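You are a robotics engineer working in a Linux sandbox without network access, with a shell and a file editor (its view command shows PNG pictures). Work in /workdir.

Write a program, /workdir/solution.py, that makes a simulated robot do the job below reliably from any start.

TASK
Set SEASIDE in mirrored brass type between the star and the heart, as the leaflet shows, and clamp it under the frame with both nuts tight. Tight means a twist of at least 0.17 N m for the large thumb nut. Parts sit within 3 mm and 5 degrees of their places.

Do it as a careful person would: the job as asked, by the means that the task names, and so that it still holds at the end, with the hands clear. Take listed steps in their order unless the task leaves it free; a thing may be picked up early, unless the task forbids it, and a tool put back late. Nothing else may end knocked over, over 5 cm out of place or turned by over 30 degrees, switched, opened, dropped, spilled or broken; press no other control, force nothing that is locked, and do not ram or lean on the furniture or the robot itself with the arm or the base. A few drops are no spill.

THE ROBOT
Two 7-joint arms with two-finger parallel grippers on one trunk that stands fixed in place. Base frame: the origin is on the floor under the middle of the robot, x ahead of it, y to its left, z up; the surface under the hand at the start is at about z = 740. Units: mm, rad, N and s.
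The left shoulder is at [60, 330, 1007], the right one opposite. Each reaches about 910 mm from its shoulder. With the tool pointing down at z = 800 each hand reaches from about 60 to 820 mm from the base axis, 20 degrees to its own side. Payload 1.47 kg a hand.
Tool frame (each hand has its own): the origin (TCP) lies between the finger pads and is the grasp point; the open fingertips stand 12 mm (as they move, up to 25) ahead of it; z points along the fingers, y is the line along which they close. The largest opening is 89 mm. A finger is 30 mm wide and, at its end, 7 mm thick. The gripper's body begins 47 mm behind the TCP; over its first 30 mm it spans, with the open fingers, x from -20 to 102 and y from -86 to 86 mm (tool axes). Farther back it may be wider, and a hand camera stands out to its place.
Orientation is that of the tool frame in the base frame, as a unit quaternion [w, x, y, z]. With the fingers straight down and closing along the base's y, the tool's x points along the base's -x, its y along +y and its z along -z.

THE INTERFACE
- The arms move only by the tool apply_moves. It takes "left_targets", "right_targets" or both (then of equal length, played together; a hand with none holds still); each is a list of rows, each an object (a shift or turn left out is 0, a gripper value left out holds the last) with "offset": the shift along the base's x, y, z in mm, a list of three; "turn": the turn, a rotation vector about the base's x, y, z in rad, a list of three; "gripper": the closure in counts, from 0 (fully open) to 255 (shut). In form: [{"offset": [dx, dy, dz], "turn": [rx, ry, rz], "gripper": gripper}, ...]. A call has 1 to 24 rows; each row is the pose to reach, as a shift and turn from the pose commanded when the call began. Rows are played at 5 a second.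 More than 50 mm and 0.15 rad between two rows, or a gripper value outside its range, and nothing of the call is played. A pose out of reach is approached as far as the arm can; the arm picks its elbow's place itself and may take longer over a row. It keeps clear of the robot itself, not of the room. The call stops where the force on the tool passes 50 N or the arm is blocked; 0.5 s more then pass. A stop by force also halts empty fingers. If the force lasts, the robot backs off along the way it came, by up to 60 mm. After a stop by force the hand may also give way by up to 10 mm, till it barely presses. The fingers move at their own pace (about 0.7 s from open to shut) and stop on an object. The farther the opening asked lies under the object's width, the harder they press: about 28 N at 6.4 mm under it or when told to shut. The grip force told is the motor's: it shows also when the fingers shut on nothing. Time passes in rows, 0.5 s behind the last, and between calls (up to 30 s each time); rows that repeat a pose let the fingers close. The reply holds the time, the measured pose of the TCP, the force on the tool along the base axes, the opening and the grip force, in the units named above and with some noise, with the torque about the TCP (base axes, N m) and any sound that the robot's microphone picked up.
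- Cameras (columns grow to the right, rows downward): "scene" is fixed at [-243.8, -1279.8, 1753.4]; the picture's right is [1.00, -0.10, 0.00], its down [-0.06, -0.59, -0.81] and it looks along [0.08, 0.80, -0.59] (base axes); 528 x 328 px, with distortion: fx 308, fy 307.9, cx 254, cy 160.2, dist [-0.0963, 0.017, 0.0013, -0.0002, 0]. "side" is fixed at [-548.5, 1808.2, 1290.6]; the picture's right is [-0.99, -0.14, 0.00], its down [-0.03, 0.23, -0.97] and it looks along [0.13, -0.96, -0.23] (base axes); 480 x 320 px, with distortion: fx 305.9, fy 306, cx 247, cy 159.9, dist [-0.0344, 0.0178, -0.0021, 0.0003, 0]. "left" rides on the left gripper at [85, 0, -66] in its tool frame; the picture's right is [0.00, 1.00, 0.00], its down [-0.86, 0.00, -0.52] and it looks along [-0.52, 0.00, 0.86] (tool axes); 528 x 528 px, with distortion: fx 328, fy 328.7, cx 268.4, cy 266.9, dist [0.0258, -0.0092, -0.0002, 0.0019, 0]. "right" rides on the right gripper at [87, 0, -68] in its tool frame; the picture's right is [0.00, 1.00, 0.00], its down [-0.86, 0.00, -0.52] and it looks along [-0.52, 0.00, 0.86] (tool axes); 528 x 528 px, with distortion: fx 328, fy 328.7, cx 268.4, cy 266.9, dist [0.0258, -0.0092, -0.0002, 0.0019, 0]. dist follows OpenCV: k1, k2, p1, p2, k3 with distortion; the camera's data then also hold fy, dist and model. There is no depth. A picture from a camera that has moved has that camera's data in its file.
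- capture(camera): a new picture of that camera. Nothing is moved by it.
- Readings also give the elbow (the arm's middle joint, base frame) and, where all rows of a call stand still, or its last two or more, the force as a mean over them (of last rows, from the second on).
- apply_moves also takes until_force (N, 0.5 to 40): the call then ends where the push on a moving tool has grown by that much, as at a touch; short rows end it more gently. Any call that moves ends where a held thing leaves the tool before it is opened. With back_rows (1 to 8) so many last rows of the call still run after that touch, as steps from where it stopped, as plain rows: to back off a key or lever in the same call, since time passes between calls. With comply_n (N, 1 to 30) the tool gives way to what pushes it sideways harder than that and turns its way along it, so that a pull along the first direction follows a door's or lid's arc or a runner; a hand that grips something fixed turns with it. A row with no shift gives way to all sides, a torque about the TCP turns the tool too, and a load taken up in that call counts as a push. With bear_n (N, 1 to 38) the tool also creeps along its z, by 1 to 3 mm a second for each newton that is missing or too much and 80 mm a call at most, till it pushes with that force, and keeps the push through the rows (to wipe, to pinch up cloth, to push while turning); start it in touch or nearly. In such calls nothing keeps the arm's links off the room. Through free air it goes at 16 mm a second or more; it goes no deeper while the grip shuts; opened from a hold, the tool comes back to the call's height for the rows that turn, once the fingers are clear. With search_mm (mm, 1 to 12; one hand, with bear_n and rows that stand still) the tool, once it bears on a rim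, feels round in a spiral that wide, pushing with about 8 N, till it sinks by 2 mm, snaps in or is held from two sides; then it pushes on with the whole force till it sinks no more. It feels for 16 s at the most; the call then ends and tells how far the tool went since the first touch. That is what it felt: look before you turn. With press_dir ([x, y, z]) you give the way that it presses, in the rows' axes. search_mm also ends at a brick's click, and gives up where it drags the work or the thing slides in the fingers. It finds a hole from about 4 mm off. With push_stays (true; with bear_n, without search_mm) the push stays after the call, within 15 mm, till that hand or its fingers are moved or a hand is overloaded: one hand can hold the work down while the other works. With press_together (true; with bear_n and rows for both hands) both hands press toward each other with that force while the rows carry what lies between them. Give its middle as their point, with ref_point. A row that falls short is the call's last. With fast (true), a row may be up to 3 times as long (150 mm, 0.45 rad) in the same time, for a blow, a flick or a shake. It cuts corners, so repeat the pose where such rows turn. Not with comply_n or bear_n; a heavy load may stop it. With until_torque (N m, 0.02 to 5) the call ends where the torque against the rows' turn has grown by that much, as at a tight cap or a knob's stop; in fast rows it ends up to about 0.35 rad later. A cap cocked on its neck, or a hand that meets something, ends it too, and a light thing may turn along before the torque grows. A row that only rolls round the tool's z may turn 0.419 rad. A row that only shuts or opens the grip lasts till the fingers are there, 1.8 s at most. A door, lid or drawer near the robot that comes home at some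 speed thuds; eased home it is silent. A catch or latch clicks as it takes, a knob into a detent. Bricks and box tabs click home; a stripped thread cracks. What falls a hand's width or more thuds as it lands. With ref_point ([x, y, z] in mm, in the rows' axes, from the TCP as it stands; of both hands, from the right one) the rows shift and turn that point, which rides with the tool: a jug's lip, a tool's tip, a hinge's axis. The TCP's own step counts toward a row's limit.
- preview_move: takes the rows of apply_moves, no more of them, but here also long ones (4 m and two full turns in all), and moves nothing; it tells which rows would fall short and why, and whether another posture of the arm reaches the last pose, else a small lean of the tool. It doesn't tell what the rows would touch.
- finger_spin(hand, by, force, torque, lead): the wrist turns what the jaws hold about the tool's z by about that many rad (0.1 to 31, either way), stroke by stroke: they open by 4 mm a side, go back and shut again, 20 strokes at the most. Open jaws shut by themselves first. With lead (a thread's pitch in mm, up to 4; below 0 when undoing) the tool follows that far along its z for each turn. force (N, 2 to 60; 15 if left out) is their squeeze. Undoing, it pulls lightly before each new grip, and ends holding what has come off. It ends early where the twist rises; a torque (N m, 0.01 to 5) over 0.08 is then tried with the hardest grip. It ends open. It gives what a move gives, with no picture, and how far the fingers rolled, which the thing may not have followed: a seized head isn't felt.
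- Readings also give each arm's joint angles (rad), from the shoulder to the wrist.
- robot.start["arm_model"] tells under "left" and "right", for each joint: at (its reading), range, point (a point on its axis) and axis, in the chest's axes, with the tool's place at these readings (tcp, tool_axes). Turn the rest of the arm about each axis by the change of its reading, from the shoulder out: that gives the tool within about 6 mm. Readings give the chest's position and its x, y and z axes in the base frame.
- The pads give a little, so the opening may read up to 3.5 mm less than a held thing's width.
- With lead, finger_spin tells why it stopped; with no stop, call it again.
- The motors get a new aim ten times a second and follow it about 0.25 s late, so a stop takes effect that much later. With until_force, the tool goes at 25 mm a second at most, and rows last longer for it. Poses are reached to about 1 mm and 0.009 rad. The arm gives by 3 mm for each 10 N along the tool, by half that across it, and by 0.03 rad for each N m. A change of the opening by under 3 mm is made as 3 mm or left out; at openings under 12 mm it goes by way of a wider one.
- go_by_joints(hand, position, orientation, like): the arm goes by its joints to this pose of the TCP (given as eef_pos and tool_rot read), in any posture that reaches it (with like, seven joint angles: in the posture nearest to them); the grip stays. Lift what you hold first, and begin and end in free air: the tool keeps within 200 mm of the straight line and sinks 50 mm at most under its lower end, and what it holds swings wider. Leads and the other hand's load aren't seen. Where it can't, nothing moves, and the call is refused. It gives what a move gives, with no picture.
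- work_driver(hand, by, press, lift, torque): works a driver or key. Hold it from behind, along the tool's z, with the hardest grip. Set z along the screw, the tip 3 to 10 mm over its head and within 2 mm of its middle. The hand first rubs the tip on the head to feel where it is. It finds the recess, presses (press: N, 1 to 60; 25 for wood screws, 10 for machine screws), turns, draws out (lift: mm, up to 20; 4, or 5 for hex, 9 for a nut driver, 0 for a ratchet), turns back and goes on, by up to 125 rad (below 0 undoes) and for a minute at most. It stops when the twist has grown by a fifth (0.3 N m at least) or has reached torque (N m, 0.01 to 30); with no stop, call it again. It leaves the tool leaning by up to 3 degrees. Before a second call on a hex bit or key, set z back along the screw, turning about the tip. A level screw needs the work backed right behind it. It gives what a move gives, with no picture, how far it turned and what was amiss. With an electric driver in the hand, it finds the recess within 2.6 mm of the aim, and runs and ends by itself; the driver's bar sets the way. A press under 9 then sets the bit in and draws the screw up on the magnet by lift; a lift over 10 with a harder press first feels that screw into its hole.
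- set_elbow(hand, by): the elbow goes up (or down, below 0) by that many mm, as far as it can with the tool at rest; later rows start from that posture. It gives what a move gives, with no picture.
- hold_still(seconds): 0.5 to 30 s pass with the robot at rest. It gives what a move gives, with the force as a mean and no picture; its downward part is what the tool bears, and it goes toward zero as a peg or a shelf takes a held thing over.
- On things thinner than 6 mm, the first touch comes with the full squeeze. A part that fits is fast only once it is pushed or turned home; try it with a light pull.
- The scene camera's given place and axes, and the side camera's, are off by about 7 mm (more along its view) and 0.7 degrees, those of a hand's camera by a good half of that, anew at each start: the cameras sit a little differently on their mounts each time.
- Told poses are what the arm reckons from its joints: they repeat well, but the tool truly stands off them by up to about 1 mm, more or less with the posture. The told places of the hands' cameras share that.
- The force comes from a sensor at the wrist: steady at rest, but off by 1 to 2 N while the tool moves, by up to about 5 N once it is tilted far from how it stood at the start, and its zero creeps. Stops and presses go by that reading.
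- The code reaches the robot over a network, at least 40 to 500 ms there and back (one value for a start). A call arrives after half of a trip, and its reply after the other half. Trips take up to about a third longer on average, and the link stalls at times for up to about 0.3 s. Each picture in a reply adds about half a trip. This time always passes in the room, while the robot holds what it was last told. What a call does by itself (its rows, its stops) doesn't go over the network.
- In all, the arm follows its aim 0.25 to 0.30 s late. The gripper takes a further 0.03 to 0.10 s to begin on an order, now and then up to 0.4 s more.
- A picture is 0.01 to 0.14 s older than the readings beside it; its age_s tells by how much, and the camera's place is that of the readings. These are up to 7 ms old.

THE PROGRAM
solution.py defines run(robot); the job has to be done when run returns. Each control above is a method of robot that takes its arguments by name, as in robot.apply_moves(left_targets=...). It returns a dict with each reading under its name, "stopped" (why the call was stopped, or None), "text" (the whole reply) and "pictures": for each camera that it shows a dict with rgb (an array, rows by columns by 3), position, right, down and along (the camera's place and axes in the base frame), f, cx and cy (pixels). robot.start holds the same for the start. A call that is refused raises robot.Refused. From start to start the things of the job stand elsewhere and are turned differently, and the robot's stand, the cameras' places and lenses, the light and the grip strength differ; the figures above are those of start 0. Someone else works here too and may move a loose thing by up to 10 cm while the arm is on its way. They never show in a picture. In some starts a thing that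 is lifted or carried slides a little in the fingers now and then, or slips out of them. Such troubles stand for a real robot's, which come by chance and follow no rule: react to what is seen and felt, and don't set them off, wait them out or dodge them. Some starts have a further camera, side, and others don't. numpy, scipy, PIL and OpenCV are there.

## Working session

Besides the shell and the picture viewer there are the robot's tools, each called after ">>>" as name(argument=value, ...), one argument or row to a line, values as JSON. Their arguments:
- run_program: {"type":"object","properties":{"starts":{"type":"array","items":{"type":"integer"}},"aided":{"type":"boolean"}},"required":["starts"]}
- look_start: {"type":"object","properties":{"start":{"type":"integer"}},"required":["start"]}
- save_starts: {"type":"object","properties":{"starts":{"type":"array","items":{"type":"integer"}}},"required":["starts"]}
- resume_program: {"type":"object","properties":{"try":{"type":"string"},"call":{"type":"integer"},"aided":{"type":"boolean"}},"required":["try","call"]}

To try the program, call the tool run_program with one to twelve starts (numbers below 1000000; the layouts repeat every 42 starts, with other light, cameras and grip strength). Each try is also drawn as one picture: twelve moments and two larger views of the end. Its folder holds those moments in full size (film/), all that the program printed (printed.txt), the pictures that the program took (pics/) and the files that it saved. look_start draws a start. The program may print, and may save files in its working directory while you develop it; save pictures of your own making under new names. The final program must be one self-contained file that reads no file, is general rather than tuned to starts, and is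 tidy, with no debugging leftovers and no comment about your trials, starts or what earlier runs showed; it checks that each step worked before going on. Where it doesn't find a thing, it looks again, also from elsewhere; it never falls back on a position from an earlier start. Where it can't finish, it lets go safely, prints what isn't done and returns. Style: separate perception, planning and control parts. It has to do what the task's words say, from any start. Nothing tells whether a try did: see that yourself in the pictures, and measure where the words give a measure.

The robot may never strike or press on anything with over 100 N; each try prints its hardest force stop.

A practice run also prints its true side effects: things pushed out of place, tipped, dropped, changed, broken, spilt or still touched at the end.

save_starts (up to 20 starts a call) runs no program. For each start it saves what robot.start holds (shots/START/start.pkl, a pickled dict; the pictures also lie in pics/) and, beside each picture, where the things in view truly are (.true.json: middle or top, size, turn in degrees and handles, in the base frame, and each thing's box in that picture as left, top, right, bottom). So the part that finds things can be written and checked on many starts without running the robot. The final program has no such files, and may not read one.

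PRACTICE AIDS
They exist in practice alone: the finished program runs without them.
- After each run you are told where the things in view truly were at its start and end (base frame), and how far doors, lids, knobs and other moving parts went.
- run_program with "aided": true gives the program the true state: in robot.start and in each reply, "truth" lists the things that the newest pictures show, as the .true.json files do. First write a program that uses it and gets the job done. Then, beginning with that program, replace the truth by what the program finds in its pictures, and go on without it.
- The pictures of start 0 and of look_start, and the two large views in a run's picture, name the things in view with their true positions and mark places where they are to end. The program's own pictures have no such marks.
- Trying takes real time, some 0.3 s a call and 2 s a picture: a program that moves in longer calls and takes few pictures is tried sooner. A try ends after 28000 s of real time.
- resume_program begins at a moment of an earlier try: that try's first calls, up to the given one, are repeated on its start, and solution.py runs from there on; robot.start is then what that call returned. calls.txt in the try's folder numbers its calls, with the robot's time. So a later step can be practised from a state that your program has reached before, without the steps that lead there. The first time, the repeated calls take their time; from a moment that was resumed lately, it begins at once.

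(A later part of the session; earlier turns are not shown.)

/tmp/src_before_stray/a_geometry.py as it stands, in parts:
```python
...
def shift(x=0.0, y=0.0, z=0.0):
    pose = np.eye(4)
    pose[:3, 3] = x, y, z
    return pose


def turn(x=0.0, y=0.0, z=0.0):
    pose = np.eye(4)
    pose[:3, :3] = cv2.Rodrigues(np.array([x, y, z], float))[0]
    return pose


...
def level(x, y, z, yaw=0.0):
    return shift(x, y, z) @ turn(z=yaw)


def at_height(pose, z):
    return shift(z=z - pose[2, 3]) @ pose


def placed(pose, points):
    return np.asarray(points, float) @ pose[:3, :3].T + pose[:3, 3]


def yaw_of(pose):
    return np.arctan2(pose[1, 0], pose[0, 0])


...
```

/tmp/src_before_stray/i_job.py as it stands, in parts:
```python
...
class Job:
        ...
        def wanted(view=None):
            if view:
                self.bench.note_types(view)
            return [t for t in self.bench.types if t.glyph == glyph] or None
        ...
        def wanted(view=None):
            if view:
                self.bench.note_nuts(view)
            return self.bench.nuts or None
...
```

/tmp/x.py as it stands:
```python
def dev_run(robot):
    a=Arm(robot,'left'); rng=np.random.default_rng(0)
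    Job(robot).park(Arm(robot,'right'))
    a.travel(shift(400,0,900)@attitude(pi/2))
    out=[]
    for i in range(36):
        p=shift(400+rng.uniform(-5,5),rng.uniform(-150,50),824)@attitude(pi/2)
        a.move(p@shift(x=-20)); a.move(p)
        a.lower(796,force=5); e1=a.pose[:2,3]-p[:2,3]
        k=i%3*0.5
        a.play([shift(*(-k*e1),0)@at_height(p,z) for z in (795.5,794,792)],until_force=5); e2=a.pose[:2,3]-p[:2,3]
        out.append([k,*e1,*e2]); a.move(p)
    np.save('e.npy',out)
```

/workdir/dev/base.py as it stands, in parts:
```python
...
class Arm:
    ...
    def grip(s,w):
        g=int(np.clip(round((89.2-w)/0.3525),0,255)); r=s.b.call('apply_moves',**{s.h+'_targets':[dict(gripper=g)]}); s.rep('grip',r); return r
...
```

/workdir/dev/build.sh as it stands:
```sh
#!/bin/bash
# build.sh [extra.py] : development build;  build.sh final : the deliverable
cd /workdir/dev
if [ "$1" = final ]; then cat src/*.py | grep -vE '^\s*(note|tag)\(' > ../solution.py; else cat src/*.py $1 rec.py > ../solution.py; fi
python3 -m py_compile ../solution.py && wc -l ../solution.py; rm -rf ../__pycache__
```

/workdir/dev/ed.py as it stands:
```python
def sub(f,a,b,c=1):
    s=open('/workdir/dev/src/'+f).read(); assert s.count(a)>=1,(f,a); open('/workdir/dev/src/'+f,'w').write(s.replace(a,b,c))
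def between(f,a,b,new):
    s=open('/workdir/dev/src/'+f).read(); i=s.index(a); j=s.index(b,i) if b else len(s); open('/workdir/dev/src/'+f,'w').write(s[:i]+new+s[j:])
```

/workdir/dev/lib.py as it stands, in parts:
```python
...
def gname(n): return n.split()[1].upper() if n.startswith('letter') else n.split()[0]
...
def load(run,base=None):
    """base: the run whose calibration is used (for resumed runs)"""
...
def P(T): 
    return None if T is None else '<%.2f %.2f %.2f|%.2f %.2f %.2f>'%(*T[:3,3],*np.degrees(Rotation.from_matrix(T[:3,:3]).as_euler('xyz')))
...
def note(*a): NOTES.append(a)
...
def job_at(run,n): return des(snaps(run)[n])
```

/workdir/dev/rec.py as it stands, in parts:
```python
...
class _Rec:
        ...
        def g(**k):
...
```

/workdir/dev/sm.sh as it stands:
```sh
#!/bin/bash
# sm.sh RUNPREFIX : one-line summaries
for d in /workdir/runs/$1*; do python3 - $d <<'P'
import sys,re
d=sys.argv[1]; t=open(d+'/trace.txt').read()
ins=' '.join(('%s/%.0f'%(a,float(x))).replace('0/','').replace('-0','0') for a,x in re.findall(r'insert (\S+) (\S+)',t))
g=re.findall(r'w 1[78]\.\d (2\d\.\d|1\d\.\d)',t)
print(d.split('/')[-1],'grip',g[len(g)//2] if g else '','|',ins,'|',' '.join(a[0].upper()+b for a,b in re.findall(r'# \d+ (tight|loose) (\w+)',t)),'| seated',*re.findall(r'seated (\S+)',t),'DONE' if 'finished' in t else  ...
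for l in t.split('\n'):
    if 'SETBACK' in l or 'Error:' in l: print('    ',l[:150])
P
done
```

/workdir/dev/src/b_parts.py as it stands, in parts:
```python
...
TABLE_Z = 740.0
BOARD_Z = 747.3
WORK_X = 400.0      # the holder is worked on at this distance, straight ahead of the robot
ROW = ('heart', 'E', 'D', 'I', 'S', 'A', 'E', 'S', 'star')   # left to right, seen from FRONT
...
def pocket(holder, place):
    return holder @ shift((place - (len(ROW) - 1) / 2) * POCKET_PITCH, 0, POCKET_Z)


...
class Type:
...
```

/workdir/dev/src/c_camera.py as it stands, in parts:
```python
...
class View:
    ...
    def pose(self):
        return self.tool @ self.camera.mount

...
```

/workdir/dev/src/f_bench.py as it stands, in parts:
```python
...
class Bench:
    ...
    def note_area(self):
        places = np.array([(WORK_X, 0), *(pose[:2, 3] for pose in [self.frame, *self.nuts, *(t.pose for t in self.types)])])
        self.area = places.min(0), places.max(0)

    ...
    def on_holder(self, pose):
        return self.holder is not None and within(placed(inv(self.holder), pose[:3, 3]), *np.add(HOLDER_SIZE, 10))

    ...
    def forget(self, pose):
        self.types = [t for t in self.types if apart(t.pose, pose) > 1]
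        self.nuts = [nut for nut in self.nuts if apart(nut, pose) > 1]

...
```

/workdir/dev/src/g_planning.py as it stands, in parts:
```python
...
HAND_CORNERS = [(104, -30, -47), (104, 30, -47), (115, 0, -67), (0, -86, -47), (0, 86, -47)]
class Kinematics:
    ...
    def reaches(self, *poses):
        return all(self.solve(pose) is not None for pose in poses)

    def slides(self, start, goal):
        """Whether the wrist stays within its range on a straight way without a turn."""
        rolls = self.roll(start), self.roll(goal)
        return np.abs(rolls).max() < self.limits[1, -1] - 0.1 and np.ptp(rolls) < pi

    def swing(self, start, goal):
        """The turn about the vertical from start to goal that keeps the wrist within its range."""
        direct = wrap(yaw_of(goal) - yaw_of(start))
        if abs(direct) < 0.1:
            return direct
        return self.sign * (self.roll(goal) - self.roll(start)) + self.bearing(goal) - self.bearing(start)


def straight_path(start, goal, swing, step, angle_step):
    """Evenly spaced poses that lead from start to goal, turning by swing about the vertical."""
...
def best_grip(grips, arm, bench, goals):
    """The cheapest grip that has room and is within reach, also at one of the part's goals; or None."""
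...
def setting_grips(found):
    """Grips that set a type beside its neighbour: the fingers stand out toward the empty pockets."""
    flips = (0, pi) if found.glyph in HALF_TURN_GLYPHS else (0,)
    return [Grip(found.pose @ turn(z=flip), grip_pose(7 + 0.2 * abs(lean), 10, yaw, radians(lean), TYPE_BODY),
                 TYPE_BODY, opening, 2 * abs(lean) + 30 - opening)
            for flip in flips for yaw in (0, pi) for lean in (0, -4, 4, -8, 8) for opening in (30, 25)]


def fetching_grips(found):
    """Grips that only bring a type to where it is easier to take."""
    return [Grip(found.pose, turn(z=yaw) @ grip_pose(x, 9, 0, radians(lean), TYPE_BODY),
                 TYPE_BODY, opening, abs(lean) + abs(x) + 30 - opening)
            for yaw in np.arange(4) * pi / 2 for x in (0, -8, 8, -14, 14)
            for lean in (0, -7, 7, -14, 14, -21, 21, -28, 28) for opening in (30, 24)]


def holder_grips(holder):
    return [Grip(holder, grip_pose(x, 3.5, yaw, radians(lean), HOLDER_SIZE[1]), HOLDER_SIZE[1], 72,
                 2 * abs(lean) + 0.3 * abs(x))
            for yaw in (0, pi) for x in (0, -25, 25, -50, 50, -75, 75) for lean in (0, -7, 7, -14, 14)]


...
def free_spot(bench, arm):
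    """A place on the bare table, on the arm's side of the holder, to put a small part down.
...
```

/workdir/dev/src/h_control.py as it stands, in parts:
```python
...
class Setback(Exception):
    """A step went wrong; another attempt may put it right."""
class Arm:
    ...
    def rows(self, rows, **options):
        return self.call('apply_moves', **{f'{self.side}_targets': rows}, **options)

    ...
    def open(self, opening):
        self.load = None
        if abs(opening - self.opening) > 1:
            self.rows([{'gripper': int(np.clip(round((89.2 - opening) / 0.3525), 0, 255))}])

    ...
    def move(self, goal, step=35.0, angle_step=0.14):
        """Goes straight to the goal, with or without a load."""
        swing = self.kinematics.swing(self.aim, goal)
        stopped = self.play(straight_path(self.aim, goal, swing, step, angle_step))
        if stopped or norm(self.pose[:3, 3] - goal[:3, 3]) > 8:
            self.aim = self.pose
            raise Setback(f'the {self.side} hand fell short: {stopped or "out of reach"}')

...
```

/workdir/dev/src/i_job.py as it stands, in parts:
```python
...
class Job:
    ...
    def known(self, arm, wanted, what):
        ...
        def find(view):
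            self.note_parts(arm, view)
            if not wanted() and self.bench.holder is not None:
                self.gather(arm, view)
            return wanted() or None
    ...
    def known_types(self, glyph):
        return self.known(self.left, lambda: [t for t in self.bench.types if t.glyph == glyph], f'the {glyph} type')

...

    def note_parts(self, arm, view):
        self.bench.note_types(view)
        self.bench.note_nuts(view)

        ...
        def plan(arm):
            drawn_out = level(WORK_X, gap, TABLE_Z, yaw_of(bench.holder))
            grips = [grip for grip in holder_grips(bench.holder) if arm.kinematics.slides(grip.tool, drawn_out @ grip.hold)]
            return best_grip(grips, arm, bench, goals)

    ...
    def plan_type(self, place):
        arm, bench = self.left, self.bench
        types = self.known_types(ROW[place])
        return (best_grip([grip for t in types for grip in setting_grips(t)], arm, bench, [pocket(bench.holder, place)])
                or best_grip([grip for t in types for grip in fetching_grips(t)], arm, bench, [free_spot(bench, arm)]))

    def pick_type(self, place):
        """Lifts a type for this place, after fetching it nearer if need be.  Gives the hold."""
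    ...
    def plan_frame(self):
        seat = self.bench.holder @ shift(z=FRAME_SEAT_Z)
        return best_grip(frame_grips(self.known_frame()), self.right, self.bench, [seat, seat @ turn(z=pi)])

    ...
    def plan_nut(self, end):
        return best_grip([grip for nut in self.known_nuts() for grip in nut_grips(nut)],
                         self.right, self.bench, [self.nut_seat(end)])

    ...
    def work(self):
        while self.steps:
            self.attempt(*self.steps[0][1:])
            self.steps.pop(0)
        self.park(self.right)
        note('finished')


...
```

```bash
cd /workdir/dev; python3 - <<'E'
from ed import *
sub('i_job.py','''        types = self.known_types(ROW[place])
        return (best_grip([grip for t in types for grip in setting_grips(t)], arm, bench, [pocket(bench.holder, place)])
                or best_grip([grip for t in types for grip in fetching_grips(t)], arm, bench, [free_spot(bench, arm)]))
''','''        types = self.known_types(ROW[place])
        spots = [free_spot(bench, arm) @ turn(z=k * pi / 2) for k in range(4)]
        return (best_grip([grip for t in types for grip in setting_grips(t)], arm, bench, [pocket(bench.holder, place)])
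                or best_grip([grip for t in types for grip in fetching_grips(t)], arm, bench, spots))
''')
sub('i_job.py','self.note_parts(arm, view)\n            if not wanted()','self.note_parts(view)\n            if not wanted()')
sub('i_job.py','def note_parts(self, arm, view)','def note_parts(self, view)')
s=open('src/i_job.py').read().replace('self.note_parts(arm, view)','self.note_parts(view)'); open('src/i_job.py','w').write(s)
E
cat > /tmp/b.py <<'E'
from lib import *
job=job_at('025',179); t=time.time(); g=job.plan_type(7); print(time.time()-t,P(g.goal),P(g.hold),g.cost)
job.bench.forget(g.part); job.bench.types.append(Type('S',g.goal,1)); g=job.plan_type(7); print(P(g.goal),P(g.hold),g.cost)
E
./py /tmp/b.py; ls /tmp/*.py | head -50; ls /workdir/dev
```

```text
0.843712568283081 <350.00 195.00 740.00|0.00 0.00 60.00> <0.00 2.98 35.23|-180.00 -7.00 -90.00> 11.618353682979764
<401.60 -58.33 753.30|0.00 0.00 -89.36> <7.00 0.00 34.46|180.00 0.00 180.00> 3.6025007990957043
/tmp/a.py
/tmp/b.py
/tmp/drop.py
/tmp/pk.py
/tmp/resume_extra.py
/tmp/x.py
base.py
build.sh
cal1.pkl
cal1.py
cal2.pkl
cal3.pkl
cal4.pkl
e1.py
e2.py
e3.py
e4.py
e5.py
ed.py
glyphs.pkl
lib.py
mont.py
py
rec.py
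resume.sh
sm.sh
src
t1.py
t10.py
t11.py
t12.py
t13.py
t14.py
t15.py
t16.py
t17.py
t18.py
t19.py
t2.py
t20.py
t21.py
t22.py
t23.py
t24.py
t25.py
t26.py
t27.py
t28.py
t29.py
t3.py
t4.py
t5.py
t6.py
t7.py
t8.py
t9.py
vis.py
```

```bash
cd /workdir/dev; ls /workdir/shots/5 /workdir/shots/5/pics; python3 -c "
import json,glob
for f in glob.glob('/workdir/shots/5/pics/*.true.json'):
    d=json.load(open(f)); print(f,len(d)); print(d[0] if isinstance(d,list) else list(d.items())[0])
"; grep -l "best_grip" t*.py; cat t29.py | head -50
```

```text
/workdir/shots/5:
pics
start.pkl

/workdir/shots/5/pics:
000_left.json
000_left.png
000_left.true.json
000_right.json
000_right.png
000_right.true.json
000_scene.json
000_scene.png
000_scene.true.json
000_side.json
000_side.png
000_side.true.json
/workdir/shots/5/pics/000_side.true.json 2
('time_s', 0.0)
/workdir/shots/5/pics/000_scene.true.json 2
('time_s', 0.0)
/workdir/shots/5/pics/000_right.true.json 2
('time_s', 0.0)
/workdir/shots/5/pics/000_left.true.json 2
('time_s', 0.0)
from lib import *
ims=[]
for run,n,H in (('017_start4',72,level(399.5,-55.5,740,radians(-85.9))),('017_start5',54,level(399.3,-33.5,740,radians(-98.6))),('017_start3',176,level(397.6,-85,740,radians(-88.3)))):
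    V=load(run); v=V[n]
    ed=outline(v,H,HOLDER_SIDES)
    ims.append(overlay(v,placed(H,ed.points[::3]),(0,0,528,528),k=1))
    im=v.rgb[...,0]-v.rgb[...,2]
    ims.append(np.clip(im*3+60,0,255))
    if run[-1]=='3':
        ims.append(V[244].rgb); ims.append(V[247].rgb)
mont(ims,4)
```

```bash
cd /workdir/dev; cat > plan_all.py <<'E'
from lib import *
import json
class R: Refused=RuntimeError
def truth(s):
    T={}
    for f in glob.glob(f'/workdir/shots/{s}/pics/*.true.json'):
        d=json.load(open(f)); L=[v for v in d.values() if isinstance(v,list)][0]
        for t in L: T[(t['name'],tuple(t['centre']))]=t
    return list(T.values())
if __name__=='__main__':
  for s in range(int(sys.argv[1]),int(sys.argv[2])):
    r=R(); r.start=pickle.load(open(f'/workdir/shots/{s}/start.pkl','rb'))
    job=Job(r); b=job.bench; H=None
    for t in truth(s):
        n=t['name']; c=t['centre']; yaw=radians(t['yaw'])
        if n.endswith(' type'): b.types.append(Type(gname(n),level(c[0],c[1],BOARD_Z,yaw),1))
        if n=='clamp frame': b.frame=level(c[0],c[1],c[2]-3,yaw)
        if 'thumb nut' in n: b.nuts.append(level(c[0],c[1],BOARD_Z))
        if n=='type holder': H=level(c[0],c[1],TABLE_Z,yaw)
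    if H is None or b.frame is None or len(b.nuts)<2 or len(b.types)<12: print(s,'incomplete',H is None,b.frame is None,len(b.nuts),len(b.types)); 
    if b.frame is None: continue
    b.note_area(); out=[]
    T0,N0=list(b.types),list(b.nuts)
    if H is not None:
        b.holder=H; gap=(np.mean([t.pose[1, 3] for t in b.types]) + b.frame[1, 3]) / 2
        goals = [level(WORK_X, 0, TABLE_Z, yaw) for yaw in (pi / 2, -pi / 2)]
        drawn_out = level(WORK_X, gap, TABLE_Z, yaw_of(H))
        for arm in (job.left,job.right):
            g=best_grip([g for g in holder_grips(H) if arm.kinematics.slides(g.tool, drawn_out @ g.hold)],arm,b,goals)
            out.append('h%s'%('-' if g is None else '%.0f'%g.cost))
    for yaw in (pi/2,-pi/2):
        b.types,b.nuts=list(T0),list(N0); b.filled=0; b.framed=False; b.screwed=set()
        b.holder=level(400,0,740,yaw); out.append('|')
        for p in range(9):
            if not any(t.glyph==ROW[p] for t in b.types): out.append('?'); b.filled=p+1; continue
            g=job.plan_type(p); f=''
            if g is not None and not b.on_holder(g.goal):
                b.forget(g.part); b.types.append(Type(ROW[p],g.goal,1)); g=job.plan_type(p); f='f'
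            if g is None or not b.on_holder(g.goal): out.append('FAIL%d'%p); continue
            out.append(f+'%.0f'%g.cost); b.forget(g.part); b.filled=p+1
        g=job.plan_frame(); out.append('FAILframe' if g is None else 'F%.0f'%g.cost); b.framed=True
        for e in (-1,1):
            if not b.nuts: continue
            g=job.plan_nut(e); out.append('FAILnut' if g is None else 'N%.0f'%g.cost)
            if g: b.forget(g.part); b.screwed.add(e)
    print(s,*out,flush=True)
E
cat py; (./py plan_all.py 0 21 > /tmp/pa1.txt 2>&1 &) ; ./py plan_all.py 21 42 > /tmp/pa2.txt 2>&1; sleep 8; cat /tmp/pa1.txt /tmp/pa2.txt
```

```text
#!/bin/bash
cd /workdir/dev; python3 -c "import sys; sys.path.insert(0,'.'); exec(open('$1').read())" | sed 's/np.float64//g'
Traceback (most recent call last):
  File "<string>", line 1, in <module>
    import sys; sys.path.insert(0,'.'); exec(open('plan_all.py').read())
                                        ~~~~^^^^^^^^^^^^^^^^^^^^^^^^^^^^
  File "<string>", line 11, in <module>
IndexError: list index out of range
Traceback (most recent call last):
  File "<string>", line 1, in <module>
    import sys; sys.path.insert(0,'.'); exec(open('plan_all.py').read())
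                                        ~~~~^^^^^^^^^^^^^^^^^^^^^^^^^^^^
  File "<string>", line 11, in <module>
IndexError: list index out of range
```

```bash
cd /workdir/dev; (OMP_NUM_THREADS=1 python3 plan_all.py 0 21 > /tmp/pa1.txt 2>&1 &) ; OMP_NUM_THREADS=1 python3 plan_all.py 21 42 > /tmp/pa2.txt 2>&1; sleep 8; cat /tmp/pa1.txt /tmp/pa2.txt
```

```text
0 incomplete False False 2 11
0 h4 h6 | 10 7 11 4 4 10 10 7 10 F4 N4 N4 | 4 4 5 4 4 4 7 7 4 F4 N4 N4
1 incomplete False False 2 11
1 h6 h5 | 10 7 9 4 4 10 10 7 10 F4 N4 N4 | 4 4 4 3 4 4 5 7 4 F4 N4 N4
2 incomplete False False 2 11
2 h12 h6 | 10 7 4 4 4 10 10 4 10 F4 N4 N4 | 4 4 10 4 4 4 5 4 4 F4 N4 N4
3 incomplete False False 2 10
3 h5 h4 | 8 4 5 4 4 10 7 5 10 F4 N4 N4 | 5 5 11 4 4 4 9 5 4 F4 N4 N4
4 incomplete False False 2 11
4 h6 h5 | 10 7 4 4 4 10 10 4 10 F4 N4 N4 | 4 4 10 4 4 4 5 4 4 F4 N4 N4
5 incomplete False False 2 11
5 h5 h5 | 10 10 4 4 4 4 10 7 10 F4 N4 N4 | 4 4 10 4 4 9 4 7 4 F4 N4 N4
6 incomplete False False 2 10
6 h20 h12 | 10 4 f4 4 7 10 10 15 10 F4 N4 N4 | 4 4 f9 4 7 4 10 15 4 F4 N4 N4
7 incomplete False False 2 10
7 h4 h5 | 5 7 4 4 4 10 10 7 10 F4 N4 N4 | 9 4 10 4 4 4 5 7 4 F4 N4 N4
8 incomplete False False 2 9
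8 h19 h34 | 4 7 f4 4 7 10 10 f4 10 F4 N4 N4 | 9 4 f9 4 7 4 7 f4 4 F4 N4 N4
9 incomplete False False 2 9
9 h6 h4 | 10 7 8 7 4 10 10 7 10 F4 N4 N4 | 4 4 5 7 4 4 7 7 4 F4 N4 N4
10 incomplete False False 2 10
10 h4 h4 | 10 7 4 4 4 10 10 7 4 F4 N4 N4 | 4 4 9 4 4 4 5 7 10 F4 N4 N4
11 incomplete False False 2 9
11 h5 h6 | 10 7 4 4 4 10 10 4 10 F4 N4 N4 | 4 4 10 4 4 4 5 4 4 F4 N4 N4
12 incomplete False False 2 9
12 h4 h- | 10 9 f4 4 5 10 10 f4 10 F4 N4 N4 | 4 4 f9 4 5 4 4 f4 4 F4 N4 N4
13 incomplete False False 2 11
13 h5 h5 | 10 7 4 4 4 10 10 7 10 F4 N4 N4 | 4 4 10 4 4 4 5 7 4 F4 N4 N4
14 incomplete False False 2 10
14 h7 h5 | 4 7 4 4 4 10 10 7 10 F4 N4 N4 | 9 4 10 4 4 4 5 7 4 F4 N4 N4
15 incomplete False False 2 11
15 h40 h4 | 10 10 17 4 5 10 22 23 10 F22 N4 N4 | 4 4 12 4 5 4 18 24 4 F22 N4 N4
21 incomplete False False 2 11
21 h6 h- | 9 7 f4 4 7 10 10 f4 7 F4 N4 N4 | 4 4 f9 4 7 4 7 f4 7 F4 N4 N4
22 incomplete False False 2 11
22 h4 h5 | 10 10 4 4 4 10 10 7 10 F4 N4 N4 | 4 4 10 4 4 4 4 7 4 F4 N4 N4
23 incomplete False False 2 10
23 h4 h5 | 10 7 9 4 4 10 8 7 10 F4 N4 N4 | 4 5 4 4 4 4 7 7 4 F4 N4 N4
24 incomplete False False 2 7
24 h13 h5 | 10 7 f4 4 7 10 10 ? ? F4 N4 N4 | 4 4 f9 4 7 4 7 ? ? F4 N4 N4
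25 incomplete False False 2 11
25 h21 h5 | 10 7 4 4 7 10 10 7 6 F4 N4 N4 | 4 4 10 4 7 4 5 7 7 F4 N4 N4
26 incomplete False False 2 11
26 h5 h6 | 10 7 4 4 4 10 10 7 8 F4 N4 N4 | 4 4 10 4 4 4 7 7 5 F4 N4 N4
27 incomplete False False 2 10
27 h6 h5 | 10 7 9 4 4 10 10 7 10 F4 N4 N4 | 4 4 4 4 4 4 5 7 4 F4 N4 N4
28 incomplete False False 2 11
28 h7 h5 | 10 7 4 4 4 4 10 7 10 F4 N4 N4 | 4 4 10 4 4 10 5 7 4 F4 N4 N4
29 incomplete False False 2 10
29 h19 h6 | 10 7 f4 4 7 10 10 f4 10 F4 N4 N4 | 4 4 f9 4 7 4 7 f4 4 F4 N4 N4
30 incomplete False False 2 11
30 h6 h5 | 10 7 8 4 4 10 10 5 7 F4 N4 N4 | 4 4 9 4 4 4 5 5 5 F4 N4 N4
31 incomplete False False 2 11
31 h5 h6 | 10 7 9 4 4 10 8 7 10 F4 N4 N4 | 4 5 4 4 4 4 5 7 4 F4 N4 N4
Traceback (most recent call last):
  File "/workdir/dev/plan_all.py", line 15, in <module>
    n=t['name']; c=t['centre']; yaw=radians(t['yaw'])
                                            ~^^^^^^^
KeyError: 'yaw'
```

```bash
cd /workdir/dev; sed -i "s/yaw=radians(t\['yaw'\])/yaw=radians(t.get('yaw',0))/; s/if H is None or b.frame is None or len(b.nuts)<2 or len(b.types)<12/if H is None or b.frame is None or len(b.nuts)<2/" plan_all.py; (OMP_NUM_THREADS=1 python3 plan_all.py 32 42 > /tmp/pa2.txt 2>&1 &); for d in /workdir/runs/0{1[5-9],2[0-9]}*; do n=$(grep -c "slipped" $d/trace.txt 2>/dev/null); [ "$n" != 0 ] && echo "$(basename $d): $(grep 'SETBACK.*slipped' $d/trace.txt | awk '{print $2,$4,$5}' | tr '\n' ';')"; done; cat /tmp/pa1.txt | grep -v incomplete | tail -5
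```

```text
017_start3: 128 set_type [4];209 set_type [8];
019_start5: 164 set_type [7];
020_start10: 95 set_type [3];
020_start11: 174 set_type [7];
020_start6: 106 set_type [2];
021_start11: 93 set_type [1];197 set_type [6];
021_start17: 80 set_type [1];105 set_type [1];
024_start20: 81 set_type [2];
024_start21: 120 set_type [0];139 set_type [0];
024_start24: 68 set_type [1];83 set_type [1];184 set_type [5];
025_start21: 80 set_type [2];
16 h34 h7 | 10 5 f6 4 5 10 10 f6 10 F34 N4 N4 | 4 4 f8 4 5 4 7 f6 4 F34 N4 N4
17 h6 h5 | 10 7 4 4 4 10 10 7 10 F4 N4 N4 | 4 4 10 4 4 4 7 7 4 F4 N4 N4
18 h5 h5 | 10 7 4 4 4 10 10 7 10 F4 N4 N4 | 4 4 10 4 4 4 5 7 4 F4 N4 N4
19 h6 h5 | 10 5 4 4 4 10 7 5 10 F4 N4 N4 | 4 8 10 4 4 4 5 5 4 F4 N4 N4
20 h5 h5 | 4 4 12 4 7 10 9 f6 10 F4 N4 N4 | 9 8 17 4 7 4 10 f6 4 F4 N4 N4
```

```bash
cd /workdir/dev; cat > faults.py <<'E'

# ---- development: dropping parts on purpose to practise the recovery ----
def drop_part(job,arm,grip,hold,share,lean,roll,side=0.0):
    start=arm.aim; goal=at_height(grip.goal@hold,start[2,3]+(8 if lean or roll else 0))
    path=straight_path(start,goal,arm.kinematics.swing(start,goal),10,0.05)
    at=path[min(int(share*len(path)),len(path)-1)]; at=shift(side,0,0)@at
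    for sg in (1,-1):
        tilted=at@turn(y=-sg*radians(lean)*1.0)@turn(x=sg*radians(roll))
        if arm.kinematics.reaches(tilted) and placed(tilted,HAND_CORNERS)[:,2].min()>795: break
    else: tilted=at
    arm.move(at); arm.move(tilted)
    way=goal[:3,3]-start[:3,3]; way[2]=0; way=way/norm(way)*(15 if share<0.9 else 0)
    wide=int((89.2-grip.width-14)/0.3525)
    note('DROP',tilted,share,lean,roll)
    arm.rows([{'offset':(way*k).tolist(),'gripper':wide if k<4 else 255} for k in (1,2,3,4,4,4,4)])
    raise Setback('dropped')
def inject(plan):
    """plan: {(step name, argument): [faults]}"""
    _lift=Job.lift
    def lift(self,arm,grip):
        hold=_lift(self,arm,grip)
        todo=plan.get(tuple(self.steps[0][1:]))
        if todo and self.bench.on_holder(grip.goal): drop_part(self,arm,grip,hold,*todo.pop(0))
        return hold
    Job.lift=lift
def seeded(robot): return np.random.default_rng(int(abs(robot.start['left_eef_pos'][0])*10))
E
cat > /tmp/f1.py <<'E'
def dev_run(robot):
    rng=seeded(robot)
    def fault(): return (rng.choice([0.02,0.25,0.5,0.7]),*[(45,0),(0,45),(35,30)][rng.integers(3)])
    inject({('set_type',k):[fault()] for k in (0,1,2)})
    job=Job(robot); job.steps=job.steps[:6]; job.work()
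E
cat faults.py /tmp/f1.py > /tmp/x.py; ./build.sh /tmp/x.py; cat /tmp/pa2.txt | grep -v incompl
```

```text
1928 ../solution.py
32 h21 h5 | 10 4 f4 4 7 10 7 f4 4 F4 N4 N4 | 4 7 f9 4 7 4 10 f4 9 F4 N4 N4
33 h5 h4 | 10 10 4 4 4 10 12 7 10 F4 N4 N4 | 4 4 10 4 4 4 17 7 4 F4 N4 N4
34 h5 h5 | 10 4 4 4 5 10 10 5 10 F4 N4 N4 | 4 4 10 4 5 4 9 5 4 F4 N4 N4
35 h4 h4 | 10 9 4 4 4 10 10 4 10 F4 N4 N4 | 4 4 10 4 4 4 4 4 4 F4 N4 N4
36 h20 h7 | ? 5 8 4 4 10 7 7 10 F4 N4 N4 | ? 5 4 4 4 4 8 7 4 F4 N4 N4
37 h5 h6 | 10 7 4 4 4 10 10 4 10 F4 N4 N4 | 4 4 10 4 4 4 5 4 4 F4 N4 N4
38 h13 h5 | 10 4 f4 4 7 10 4 f4 10 F4 N4 N4 | 4 9 f9 4 7 4 10 f4 4 F4 N4 N4
39 h5 h5 | 10 7 4 4 4 10 10 7 10 F4 N4 N4 | 4 4 10 4 4 4 7 7 4 F4 N4 N4
40 h6 h5 | 10 7 4 4 4 10 10 5 10 F4 N4 N4 | 4 4 10 4 4 4 5 5 4 F4 N4 N4
41 h4 h4 | 10 8 4 4 4 10 10 7 5 F4 N4 N4 | 4 4 10 4 4 4 5 5 8 F4 N4 N4
```

>>> run_program(
  starts=[2,5],
  aided=true,
)

```text
start 2: the program ran to its end; ended at 546 s after 303 calls; force stops 0; side effects: none; picture: runs/026_start2/film.png
truly, at the start (base frame, mm): type holder middle [611.0, -126.0, 760.0], turned 22.0 degrees; star type middle [612.0, 118.0, 760.0], turned -90.0 degrees; letter s type middle [674.0, 184.0, 760.0], turned -79.0 degrees; letter e type middle [540.0, 298.0, 760.0], turned -82.0 degrees; letter a type middle [540.0, 118.0, 760.0], turned -90.0 degrees; letter s type middle [623.0, 224.0, 760.0], turned -108.0 degrees; letter i type middle [540.0, 238.0, 760.0], turned -96.0 degrees; letter d type middle [684.0, 238.0, 760.0], turned 90.0 degrees; letter e type middle [612.0, 178.0, 760.0], turned -180.0 degrees; heart type middle [540.0, 178.0, 760.0], turned -85.0 degrees; clamp frame middle [662.0, -381.0, 759.0], turned -89.0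 degrees; large thumb nut middle [560.0, -313.0, 758.0], turned -89.0 degrees; large thumb nut middle [544.0, -361.0, 758.0], turned 9.0 degrees; type board middle [610.0, 220.0, 744.0], turned -90.0 degrees; letter t type middle [612.0, 298.0, 760.0], turned 85.0 degrees; letter f type middle [684.0, 118.0, 760.0], turned -90.0 degrees
truly, at the end (base frame, mm): type holder middle [401.0, -6.0, 760.0], turned 89.0 degrees; star type middle [612.0, 118.0, 760.0], turned -90.0 degrees; letter s type middle [674.0, 184.0, 760.0], turned -79.0 degrees; letter e type middle [540.0, 298.0, 760.0], turned -82.0 degrees; letter a type middle [539.0, 119.0, 760.0], turned -91.0 degrees; letter s type middle [623.0, 224.0, 760.0], turned -108.0 degrees; letter i type middle [540.0, 238.0, 760.0], turned -96.0 degrees; letter d type middle [401.0, -48.0, 766.0], turned 90.0 degrees; letter e type middle [401.0, -69.0, 766.0], turned 90.0 degrees; heart type middle [401.0, -90.0, 766.0], turned 90.0 degrees; clamp frame middle [662.0, -381.0, 759.0], turned -89.0 degrees; large thumb nut middle [560.0, -313.0, 758.0], turned -89.0 degrees; large thumb nut middle [544.0, -361.0, 758.0], turned 9.0 degrees; type board middle [610.0, 220.0, 744.0], turned -90.0 degrees; letter f type middle [684.0, 118.0, 760.0], turned -90.0 degrees; eyelet tin middle [515.0, -625.0, 755.0], turned -84.0 degrees

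start 5: the program ran to its end; ended at 319 s after 161 calls; force stops 0; side effects: none; picture: runs/026_start5/film.png
truly, at the start (base frame, mm): type holder middle [605.0, -29.0, 760.0], turned -176.0 degrees; star type middle [662.0, 168.0, 760.0], turned -90.0 degrees; letter s type middle [734.0, 228.0, 760.0], turned 90.0 degrees; letter e type middle [590.0, 348.0, 760.0], turned -82.0 degrees; letter a type middle [571.0, 162.0, 760.0], turned 58.0 degrees; letter s type middle [662.0, 288.0, 760.0], turned 0.0 degrees; letter i type middle [590.0, 288.0, 760.0], turned -96.0 degrees; letter d type middle [734.0, 288.0, 760.0], turned 90.0 degrees; letter e type middle [657.0, 218.0, 760.0], turned -71.0 degrees; heart type middle [590.0, 228.0, 760.0], turned -85.0 degrees; clamp frame middle [722.0, -320.0, 759.0], turned -89.0 degrees; large thumb nut middle [622.0, -251.0, 758.0], turned -89.0 degrees; large thumb nut middle [602.0, -318.0, 758.0], turned -125.0 degrees; type board middle [660.0, 270.0, 744.0], turned -90.0 degrees; letter t type middle [662.0, 348.0, 760.0], turned 85.0 degrees; letter f type middle [734.0, 168.0, 760.0], turned -90.0 degrees
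truly, at the end (base frame, mm): type holder middle [399.0, -5.0, 760.0], turned -90.0 degrees; star type middle [662.0, 168.0, 760.0], turned -90.0 degrees; letter s type middle [734.0, 228.0, 760.0], turned 90.0 degrees; letter e type middle [566.0, 320.0, 760.0], turned -96.0 degrees; letter a type middle [571.0, 162.0, 760.0], turned 58.0 degrees; letter s type middle [662.0, 288.0, 760.0], turned 0.0 degrees; letter i type middle [590.0, 288.0, 760.0], turned -96.0 degrees; letter d type middle [400.0, 36.0, 766.0], turned -90.0 degrees; letter e type middle [400.0, 57.0, 766.0], turned -90.0 degrees; heart type middle [400.0, 79.0, 766.0], turned -90.0 degrees; clamp frame middle [722.0, -320.0, 759.0], turned -89.0 degrees; large thumb nut middle [602.0, -318.0, 758.0], turned -125.0 degrees; red tape gun middle [449.0, -677.0, 769.0], turned 0.0 degrees; type board middle [660.0, 270.0, 744.0], turned -90.0 degrees; eyelet tin middle [565.0, -575.0, 755.0], turned -84.0 degrees; letter f type middle [734.0, 168.0, 760.0], turned -90.0 degrees
```

```bash
cd /workdir/dev; ./sm.sh 026; cat > tr.sh <<'E'
#!/bin/bash
# tr.sh RUN FROM TO : notes and truth changes (add m for moves too)
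d=$(ls -d /workdir/runs/$1* | head -1)
awk -v a=$2 -v b=$3 -v m=$4 '$2>=a && $2<=b && ($1!="." || m=="m") && $3!="snapshot" && $3!="pockets" && $3!="row"' $d/trace.txt | sed 's/apply_moves/am/; s/go_by_joints/gj/; s/-0\.0/0/g; s/\.0\b//g; s/letter //g' | cut -c1-${W:-190}
E
chmod +x tr.sh; ./tr.sh 026_start2 40 303 | grep -v " plan "
```

```text
026_start2 grip 24.9 | 0 1 1 |  | seated DONE
     # 51 SETBACK set_type [0] a part slipped out of the left hand
     # 72 SETBACK set_type [0] a part slipped out of the left hand
     # 113 SETBACK set_type [1] a part slipped out of the left hand
     # 193 SETBACK set_type [2] a part slipped out of the left hand
     # 232 SETBACK set_type [2] a part slipped out of the left hand
026_start5 grip 22.8 | 0 0 0 |  | seated DONE
     # 48 SETBACK set_type [0] a part slipped out of the left hand
     # 89 SETBACK set_type [1] a part slipped out of the left hand
     # 130 SETBACK set_type [2] a part slipped out of the left hand
# 50 DROP <441.8 -9 830.4|150 -35 38.1> 0.70 35 30
# 51 SETBACK set_type [0] a part slipped out of the left hand
T 57 heart type(471, -17, 752) y28 t0
# 61 strays []
# 64 strays []
# 72 SETBACK set_type [0] a part slipped out of the left hand
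T 78 heart type(464, -26, 752) y31 t0
# 82 strays []
# 85 strays []
T 96 heart type(402, -44, 803) y89 t0
# 98 insert 0 0.30 <0.1 0 -0.3|-0.2 0 -0.1>
T 103 heart type(401, -90, 766) y90 t0
# 112 DROP <546.7 110.3 827.2|180 -45 -25.3> 0.25 45 0
# 113 SETBACK set_type [1] a part slipped out of the left hand
T 119 a type(539, 119, 760) y-91 t0; e type(559, 100, 760) y152 t70
# 123 strays [[566.37 97.58 755.00]]
# 126 strays [[562.31 98.68 755.00]]
# 126 chosen <562.3 98.7 747.3|0 0 -90> <9 0 27.5|180 0 180> 50 18.70
T 142 e type(350, 194, 749) y-30 t90
# 142 strays [[351.29 194.01 755.00]]
# 145 resting 90.00 <350.6 194.4 740|0 0 149.4> [2601 2601 2578 0 1 923 227 253 913 883 883 867]
# 145 chosen <350.6 194.4 740|0 0 142.5> <12.5 0 26.5|180 0 0> 34.00 22.83
T 162 e type(351, 196, 752) y-120 t0
# 162 strays []
# 165 strays []
T 176 e type(402, -23, 802) y90 t0
# 178 insert 0 0.70 <-0.1 -0.1 -0.7|0 0.2 -0.1>
T 183 e type(401, -69, 766) y90 t0
# 192 DROP <483.2 42.6 830.1|-180 -45 -90.3> 0.70 45 0
# 193 SETBACK set_type [2] a part slipped out of the left hand
T 199 d type(480, 32, 749) y-102 t90
# 203 strays [[476.93 31.32 755.00]]
# 206 strays [[480.75 30.76 755.00]]
# 206 chosen <480.7 30.8 740|0 0 -120> <0 0 27.5|180 0 180> 50 4.00
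T 222 d type(349, 196, 749) y-87 t90
# 222 strays [[349.50 195.18 755.00]]
# 225 resting 90.00 <349.5 196 740|0 0 93.4> [2817 2817 2795 0 2 1060 692 722 1076 1222 1222 1240]
# 225 chosen <349.5 196 740|0 0 93.4> <12.5 0 26.5|180 0 0> 34.00 10.48
# 232 SETBACK set_type [2] a part slipped out of the left hand
T 238 d type(341, 194, 749) y-88 t90
# 242 strays [[338.36 193.95 755.00]]
# 245 strays [[340.05 192.55 755.00]]
# 245 chosen <340.1 192.6 740|0 0 -120> <0 0 27.5|180 0 180> 50 4.00
T 261 d type(352, 196, 749) y-126 t90
# 261 strays [[351.02 195.34 755.00]]
# 264 resting 90.00 <351.6 195.9 740|0 0 55.7> [3106 3106 3111 0 14 1202 1050 1294 1091 1158 1158 1134]
# 264 chosen <351.6 195.9 740|0 0 55.7> <12.5 0 26.5|180 0 0> 34.00 10.06
T 281 d type(351, 196, 752) y-120 t0
# 281 strays []
# 285 strays []
T 296 d type(403, -2, 802) y90 t0
# 298 insert 0 0.60 <0.2 -0.4 -0.6|-0.2 0 -0.2>
T 303 d type(401, -48, 766) y90 t0
# 303 finished
```

```bash
cd /workdir/dev; cat > /tmp/f1.py <<'E'
def dev_run(robot):
    rng=seeded(robot)
    def fault(): return (rng.choice([0.02,0.02,0.88,0.95,1.0]),*[(50,0),(0,50),(0,0)][rng.integers(3)],rng.uniform(-15,15))
    inject({('set_type',k):[fault()] for k in (1,2,3)})
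    job=Job(robot); job.steps=job.steps[:7]; job.work()
E
cat faults.py /tmp/f1.py > /tmp/x.py; ./build.sh /tmp/x.py
```

```text
1928 ../solution.py
```

>>> run_program(
  starts=[4,7,9,13],
  aided=true,
)

```text
start 4: the program ran to its end; ended at 602 s after 277 calls; force stops 0; side effects: none; picture: runs/027_start4/film.png
truly, at the start (base frame, mm): type holder middle [582.0, -25.0, 760.0], turned -34.0 degrees; star type middle [612.0, 168.0, 760.0], turned -90.0 degrees; letter s type middle [684.0, 228.0, 760.0], turned 90.0 degrees; letter e type middle [540.0, 348.0, 760.0], turned -82.0 degrees; letter a type middle [540.0, 168.0, 760.0], turned -90.0 degrees; letter s type middle [601.0, 276.0, 760.0], turned 91.0 degrees; letter i type middle [540.0, 288.0, 760.0], turned -96.0 degrees; letter d type middle [684.0, 288.0, 760.0], turned 90.0 degrees; letter e type middle [612.0, 228.0, 760.0], turned 180.0 degrees; heart type middle [540.0, 228.0, 760.0], turned -85.0 degrees; clamp frame middle [651.0, -368.0, 759.0], turned -98.0 degrees; large thumb nut middle [577.0, -303.0, 758.0], turned -4.0 degrees; large thumb nut middle [551.0, -364.0, 758.0], turned -98.0 degrees; type board middle [610.0, 270.0, 744.0], turned -90.0 degrees; letter t type middle [612.0, 348.0, 760.0], turned 85.0 degrees; letter f type middle [684.0, 168.0, 760.0], turned -90.0 degrees
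truly, at the end (base frame, mm): type holder middle [401.0, -5.0, 760.0], turned -90.0 degrees; star type middle [612.0, 168.0, 760.0], turned -90.0 degrees; letter s type middle [684.0, 228.0, 760.0], turned 90.0 degrees; letter e type middle [401.0, 59.0, 766.0], turned -90.0 degrees; letter a type middle [540.0, 168.0, 760.0], turned -90.0 degrees; letter s type middle [601.0, 276.0, 760.0], turned 91.0 degrees; letter i type middle [401.0, 17.0, 766.0], turned -90.0 degrees; letter d type middle [401.0, 37.0, 766.0], turned -91.0 degrees; letter e type middle [612.0, 228.0, 760.0], turned -180.0 degrees; heart type middle [401.0, 80.0, 766.0], turned -91.0 degrees; clamp frame middle [651.0, -368.0, 759.0], turned -98.0 degrees; large thumb nut middle [551.0, -364.0, 758.0], turned -98.0 degrees; type board middle [610.0, 270.0, 744.0], turned -90.0 degrees; eyelet tin middle [515.0, -575.0, 755.0], turned -84.0 degrees; red tape gun middle [399.0, -678.0, 769.0], turned 0.0 degrees; letter f type middle [684.0, 168.0, 760.0], turned -90.0 degrees

start 7: the program ran to its end; ended at 1512 s after 662 calls; force stops 0; side effects: none; picture: runs/027_start7/film.png
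truly, at the start (base frame, mm): type holder middle [664.0, -27.0, 760.0], turned 50.0 degrees; star type middle [662.0, 168.0, 760.0], turned -90.0 degrees; letter s type middle [734.0, 228.0, 760.0], turned 90.0 degrees; letter e type middle [590.0, 348.0, 760.0], turned -82.0 degrees; letter a type middle [590.0, 168.0, 760.0], turned -90.0 degrees; letter s type middle [662.0, 288.0, 760.0], turned 0.0 degrees; letter i type middle [590.0, 288.0, 760.0], turned -96.0 degrees; letter d type middle [734.0, 288.0, 760.0], turned 90.0 degrees; letter e type middle [681.0, 224.0, 760.0], turned -176.0 degrees; heart type middle [602.0, 243.0, 760.0], turned 39.0 degrees; clamp frame middle [708.0, -384.0, 759.0], turned -96.0 degrees; large thumb nut middle [616.0, -304.0, 758.0], turned -96.0 degrees; large thumb nut middle [608.0, -383.0, 758.0], turned -96.0 degrees; type board middle [660.0, 270.0, 744.0], turned -90.0 degrees; letter t type middle [662.0, 348.0, 760.0], turned 85.0 degrees; clamp board middle [654.0, -378.0, 748.0], turned -96.0 degrees
truly, at the end (base frame, mm): type holder middle [398.0, -4.0, 760.0], turned 89.0 degrees; star type middle [662.0, 168.0, 760.0], turned -90.0 degrees; letter s type middle [734.0, 228.0, 760.0], turned 90.0 degrees; letter e type middle [398.0, -68.0, 766.0], turned 89.0 degrees; letter a type middle [590.0, 168.0, 760.0], turned -90.0 degrees; letter s type middle [662.0, 288.0, 760.0], turned 0.0 degrees; letter i type middle [282.0, 6.0, 751.0], turned -96.0 degrees; letter d type middle [398.0, -46.0, 766.0], turned 89.0 degrees; letter e type middle [350.0, 196.0, 752.0], turned -120.0 degrees; heart type middle [398.0, -89.0, 766.0], turned 90.0 degrees; clamp frame middle [708.0, -384.0, 759.0], turned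 -96.0 degrees; large thumb nut middle [616.0, -304.0, 758.0], turned -96.0 degrees; large thumb nut middle [608.0, -383.0, 758.0], turned -96.0 degrees; letter t type middle [662.0, 348.0, 760.0], turned 85.0 degrees; letter r type middle [734.0, 348.0, 760.0], turned -90.0 degrees; type board middle [660.0, 270.0, 744.0], turned -90.0 degrees
ise Setback(f'{what} is not to be seen')
<run_path>.Setback: the I type is not to be seen

start 9: the program ran to its end; ended at 1448 s after 692 calls; force stops 0; side effects: none; picture: runs/027_start9/film.png
truly, at the start (base frame, mm): type holder middle [663.0, 8.0, 760.0], turned 133.0 degrees; star type middle [662.0, 218.0, 760.0], turned -90.0 degrees; letter s type middle [734.0, 278.0, 760.0], turned 90.0 degrees; letter e type middle [590.0, 398.0, 760.0], turned -82.0 degrees; letter a type middle [590.0, 218.0, 760.0], turned -90.0 degrees; letter s type middle [662.0, 338.0, 760.0], turned 0.0 degrees; letter i type middle [602.0, 323.0, 760.0], turned -176.0 degrees; letter d type middle [724.0, 335.0, 760.0], turned -145.0 degrees; letter e type middle [662.0, 278.0, 760.0], turned 180.0 degrees; heart type middle [590.0, 278.0, 760.0], turned -85.0 degrees; clamp frame middle [692.0, -273.0, 759.0], turned -90.0 degrees; large thumb nut middle [592.0, -203.0, 758.0], turned -90.0 degrees; large thumb nut middle [592.0, -283.0, 758.0], turned -90.0 degrees; clamp board middle [637.0, -273.0, 748.0], turned -90.0 degrees
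truly, at the end (base frame, mm): type holder middle [399.0, 6.0, 760.0], turned 91.0 degrees; star type middle [662.0, 218.0, 760.0], turned -90.0 degrees; letter s type middle [734.0, 278.0, 760.0], turned 90.0 degrees; letter e type middle [590.0, 398.0, 760.0], turned -82.0 degrees; letter a type middle [590.0, 218.0, 760.0], turned -90.0 degrees; letter s type middle [662.0, 338.0, 760.0], turned 0.0 degrees; letter i type middle [602.0, 323.0, 760.0], turned -176.0 degrees; clamp frame middle [692.0, -273.0, 759.0], turned -90.0 degrees; large thumb nut middle [592.0, -203.0, 758.0], turned -90.0 degrees; large thumb nut middle [592.0, -283.0, 758.0], turned -90.0 degrees; letter t type middle [662.0, 398.0, 760.0], turned 85.0 degrees; letter r type middle [734.0, 398.0, 760.0], turned -90.0 degrees; type board middle [660.0, 320.0, 744.0], turned -90.0 degrees; letter f type middle [734.0, 218.0, 760.0], turned -90.0 degrees; red tape gun middle [449.0, -628.0, 769.0], turned 0.0 degrees; eyelet tin middle [565.0, -525.0, 755.0], turned -84.0 degrees
truly, parts that move: brown carton left bottom flap turns from 90 (shut) to 0 (open) degrees: 0 at the start, 0 to 0 on the way, 0 at the end
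ise Setback(f'{what} is not to be seen')
<run_path>.Setback: the D type is not to be seen

start 13: the program ran to its end; ended at 572 s after 300 calls; force stops 0; side effects: none; picture: runs/027_start13/film.png
truly, at the start (base frame, mm): type holder middle [557.0, -104.0, 760.0], turned -5.0 degrees; star type middle [612.0, 118.0, 760.0], turned -90.0 degrees; letter s type middle [684.0, 178.0, 760.0], turned 90.0 degrees; letter e type middle [540.0, 298.0, 760.0], turned -82.0 degrees; letter a type middle [540.0, 118.0, 760.0], turned -90.0 degrees; letter s type middle [612.0, 238.0, 760.0], turned 0.0 degrees; letter i type middle [540.0, 238.0, 760.0], turned -96.0 degrees; letter d type middle [684.0, 238.0, 760.0], turned 90.0 degrees; letter e type middle [612.0, 178.0, 760.0], turned -180.0 degrees; heart type middle [540.0, 178.0, 760.0], turned -85.0 degrees; clamp frame middle [658.0, -374.0, 759.0], turned -86.0 degrees; large thumb nut middle [554.0, -310.0, 758.0], turned -86.0 degrees; large thumb nut middle [559.0, -390.0, 758.0], turned -86.0 degrees; type board middle [610.0, 220.0, 744.0], turned -90.0 degrees; letter t type middle [612.0, 298.0, 760.0], turned 85.0 degrees; letter f type middle [684.0, 118.0, 760.0], turned -90.0 degrees
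truly, at the end (base frame, mm): type holder middle [399.0, -3.0, 760.0], turned 90.0 degrees; star type middle [612.0, 118.0, 760.0], turned -90.0 degrees; letter s type middle [684.0, 178.0, 760.0], turned 90.0 degrees; letter e type middle [399.0, -66.0, 766.0], turned 90.0 degrees; letter a type middle [540.0, 118.0, 760.0], turned -90.0 degrees; letter s type middle [612.0, 238.0, 760.0], turned 0.0 degrees; letter i type middle [399.0, -25.0, 766.0], turned 90.0 degrees; letter d type middle [399.0, -46.0, 766.0], turned 90.0 degrees; letter e type middle [518.0, 207.0, 760.0], turned -177.0 degrees; heart type middle [399.0, -87.0, 766.0], turned 90.0 degrees; clamp frame middle [658.0, -374.0, 759.0], turned -86.0 degrees; large thumb nut middle [554.0, -310.0, 758.0], turned -86.0 degrees; large thumb nut middle [559.0, -390.0, 758.0], turned -86.0 degrees; type board middle [610.0, 220.0, 744.0], turned -90.0 degrees; letter f type middle [684.0, 118.0, 760.0], turned -90.0 degrees; eyelet tin middle [515.0, -625.0, 755.0], turned -84.0 degrees
```

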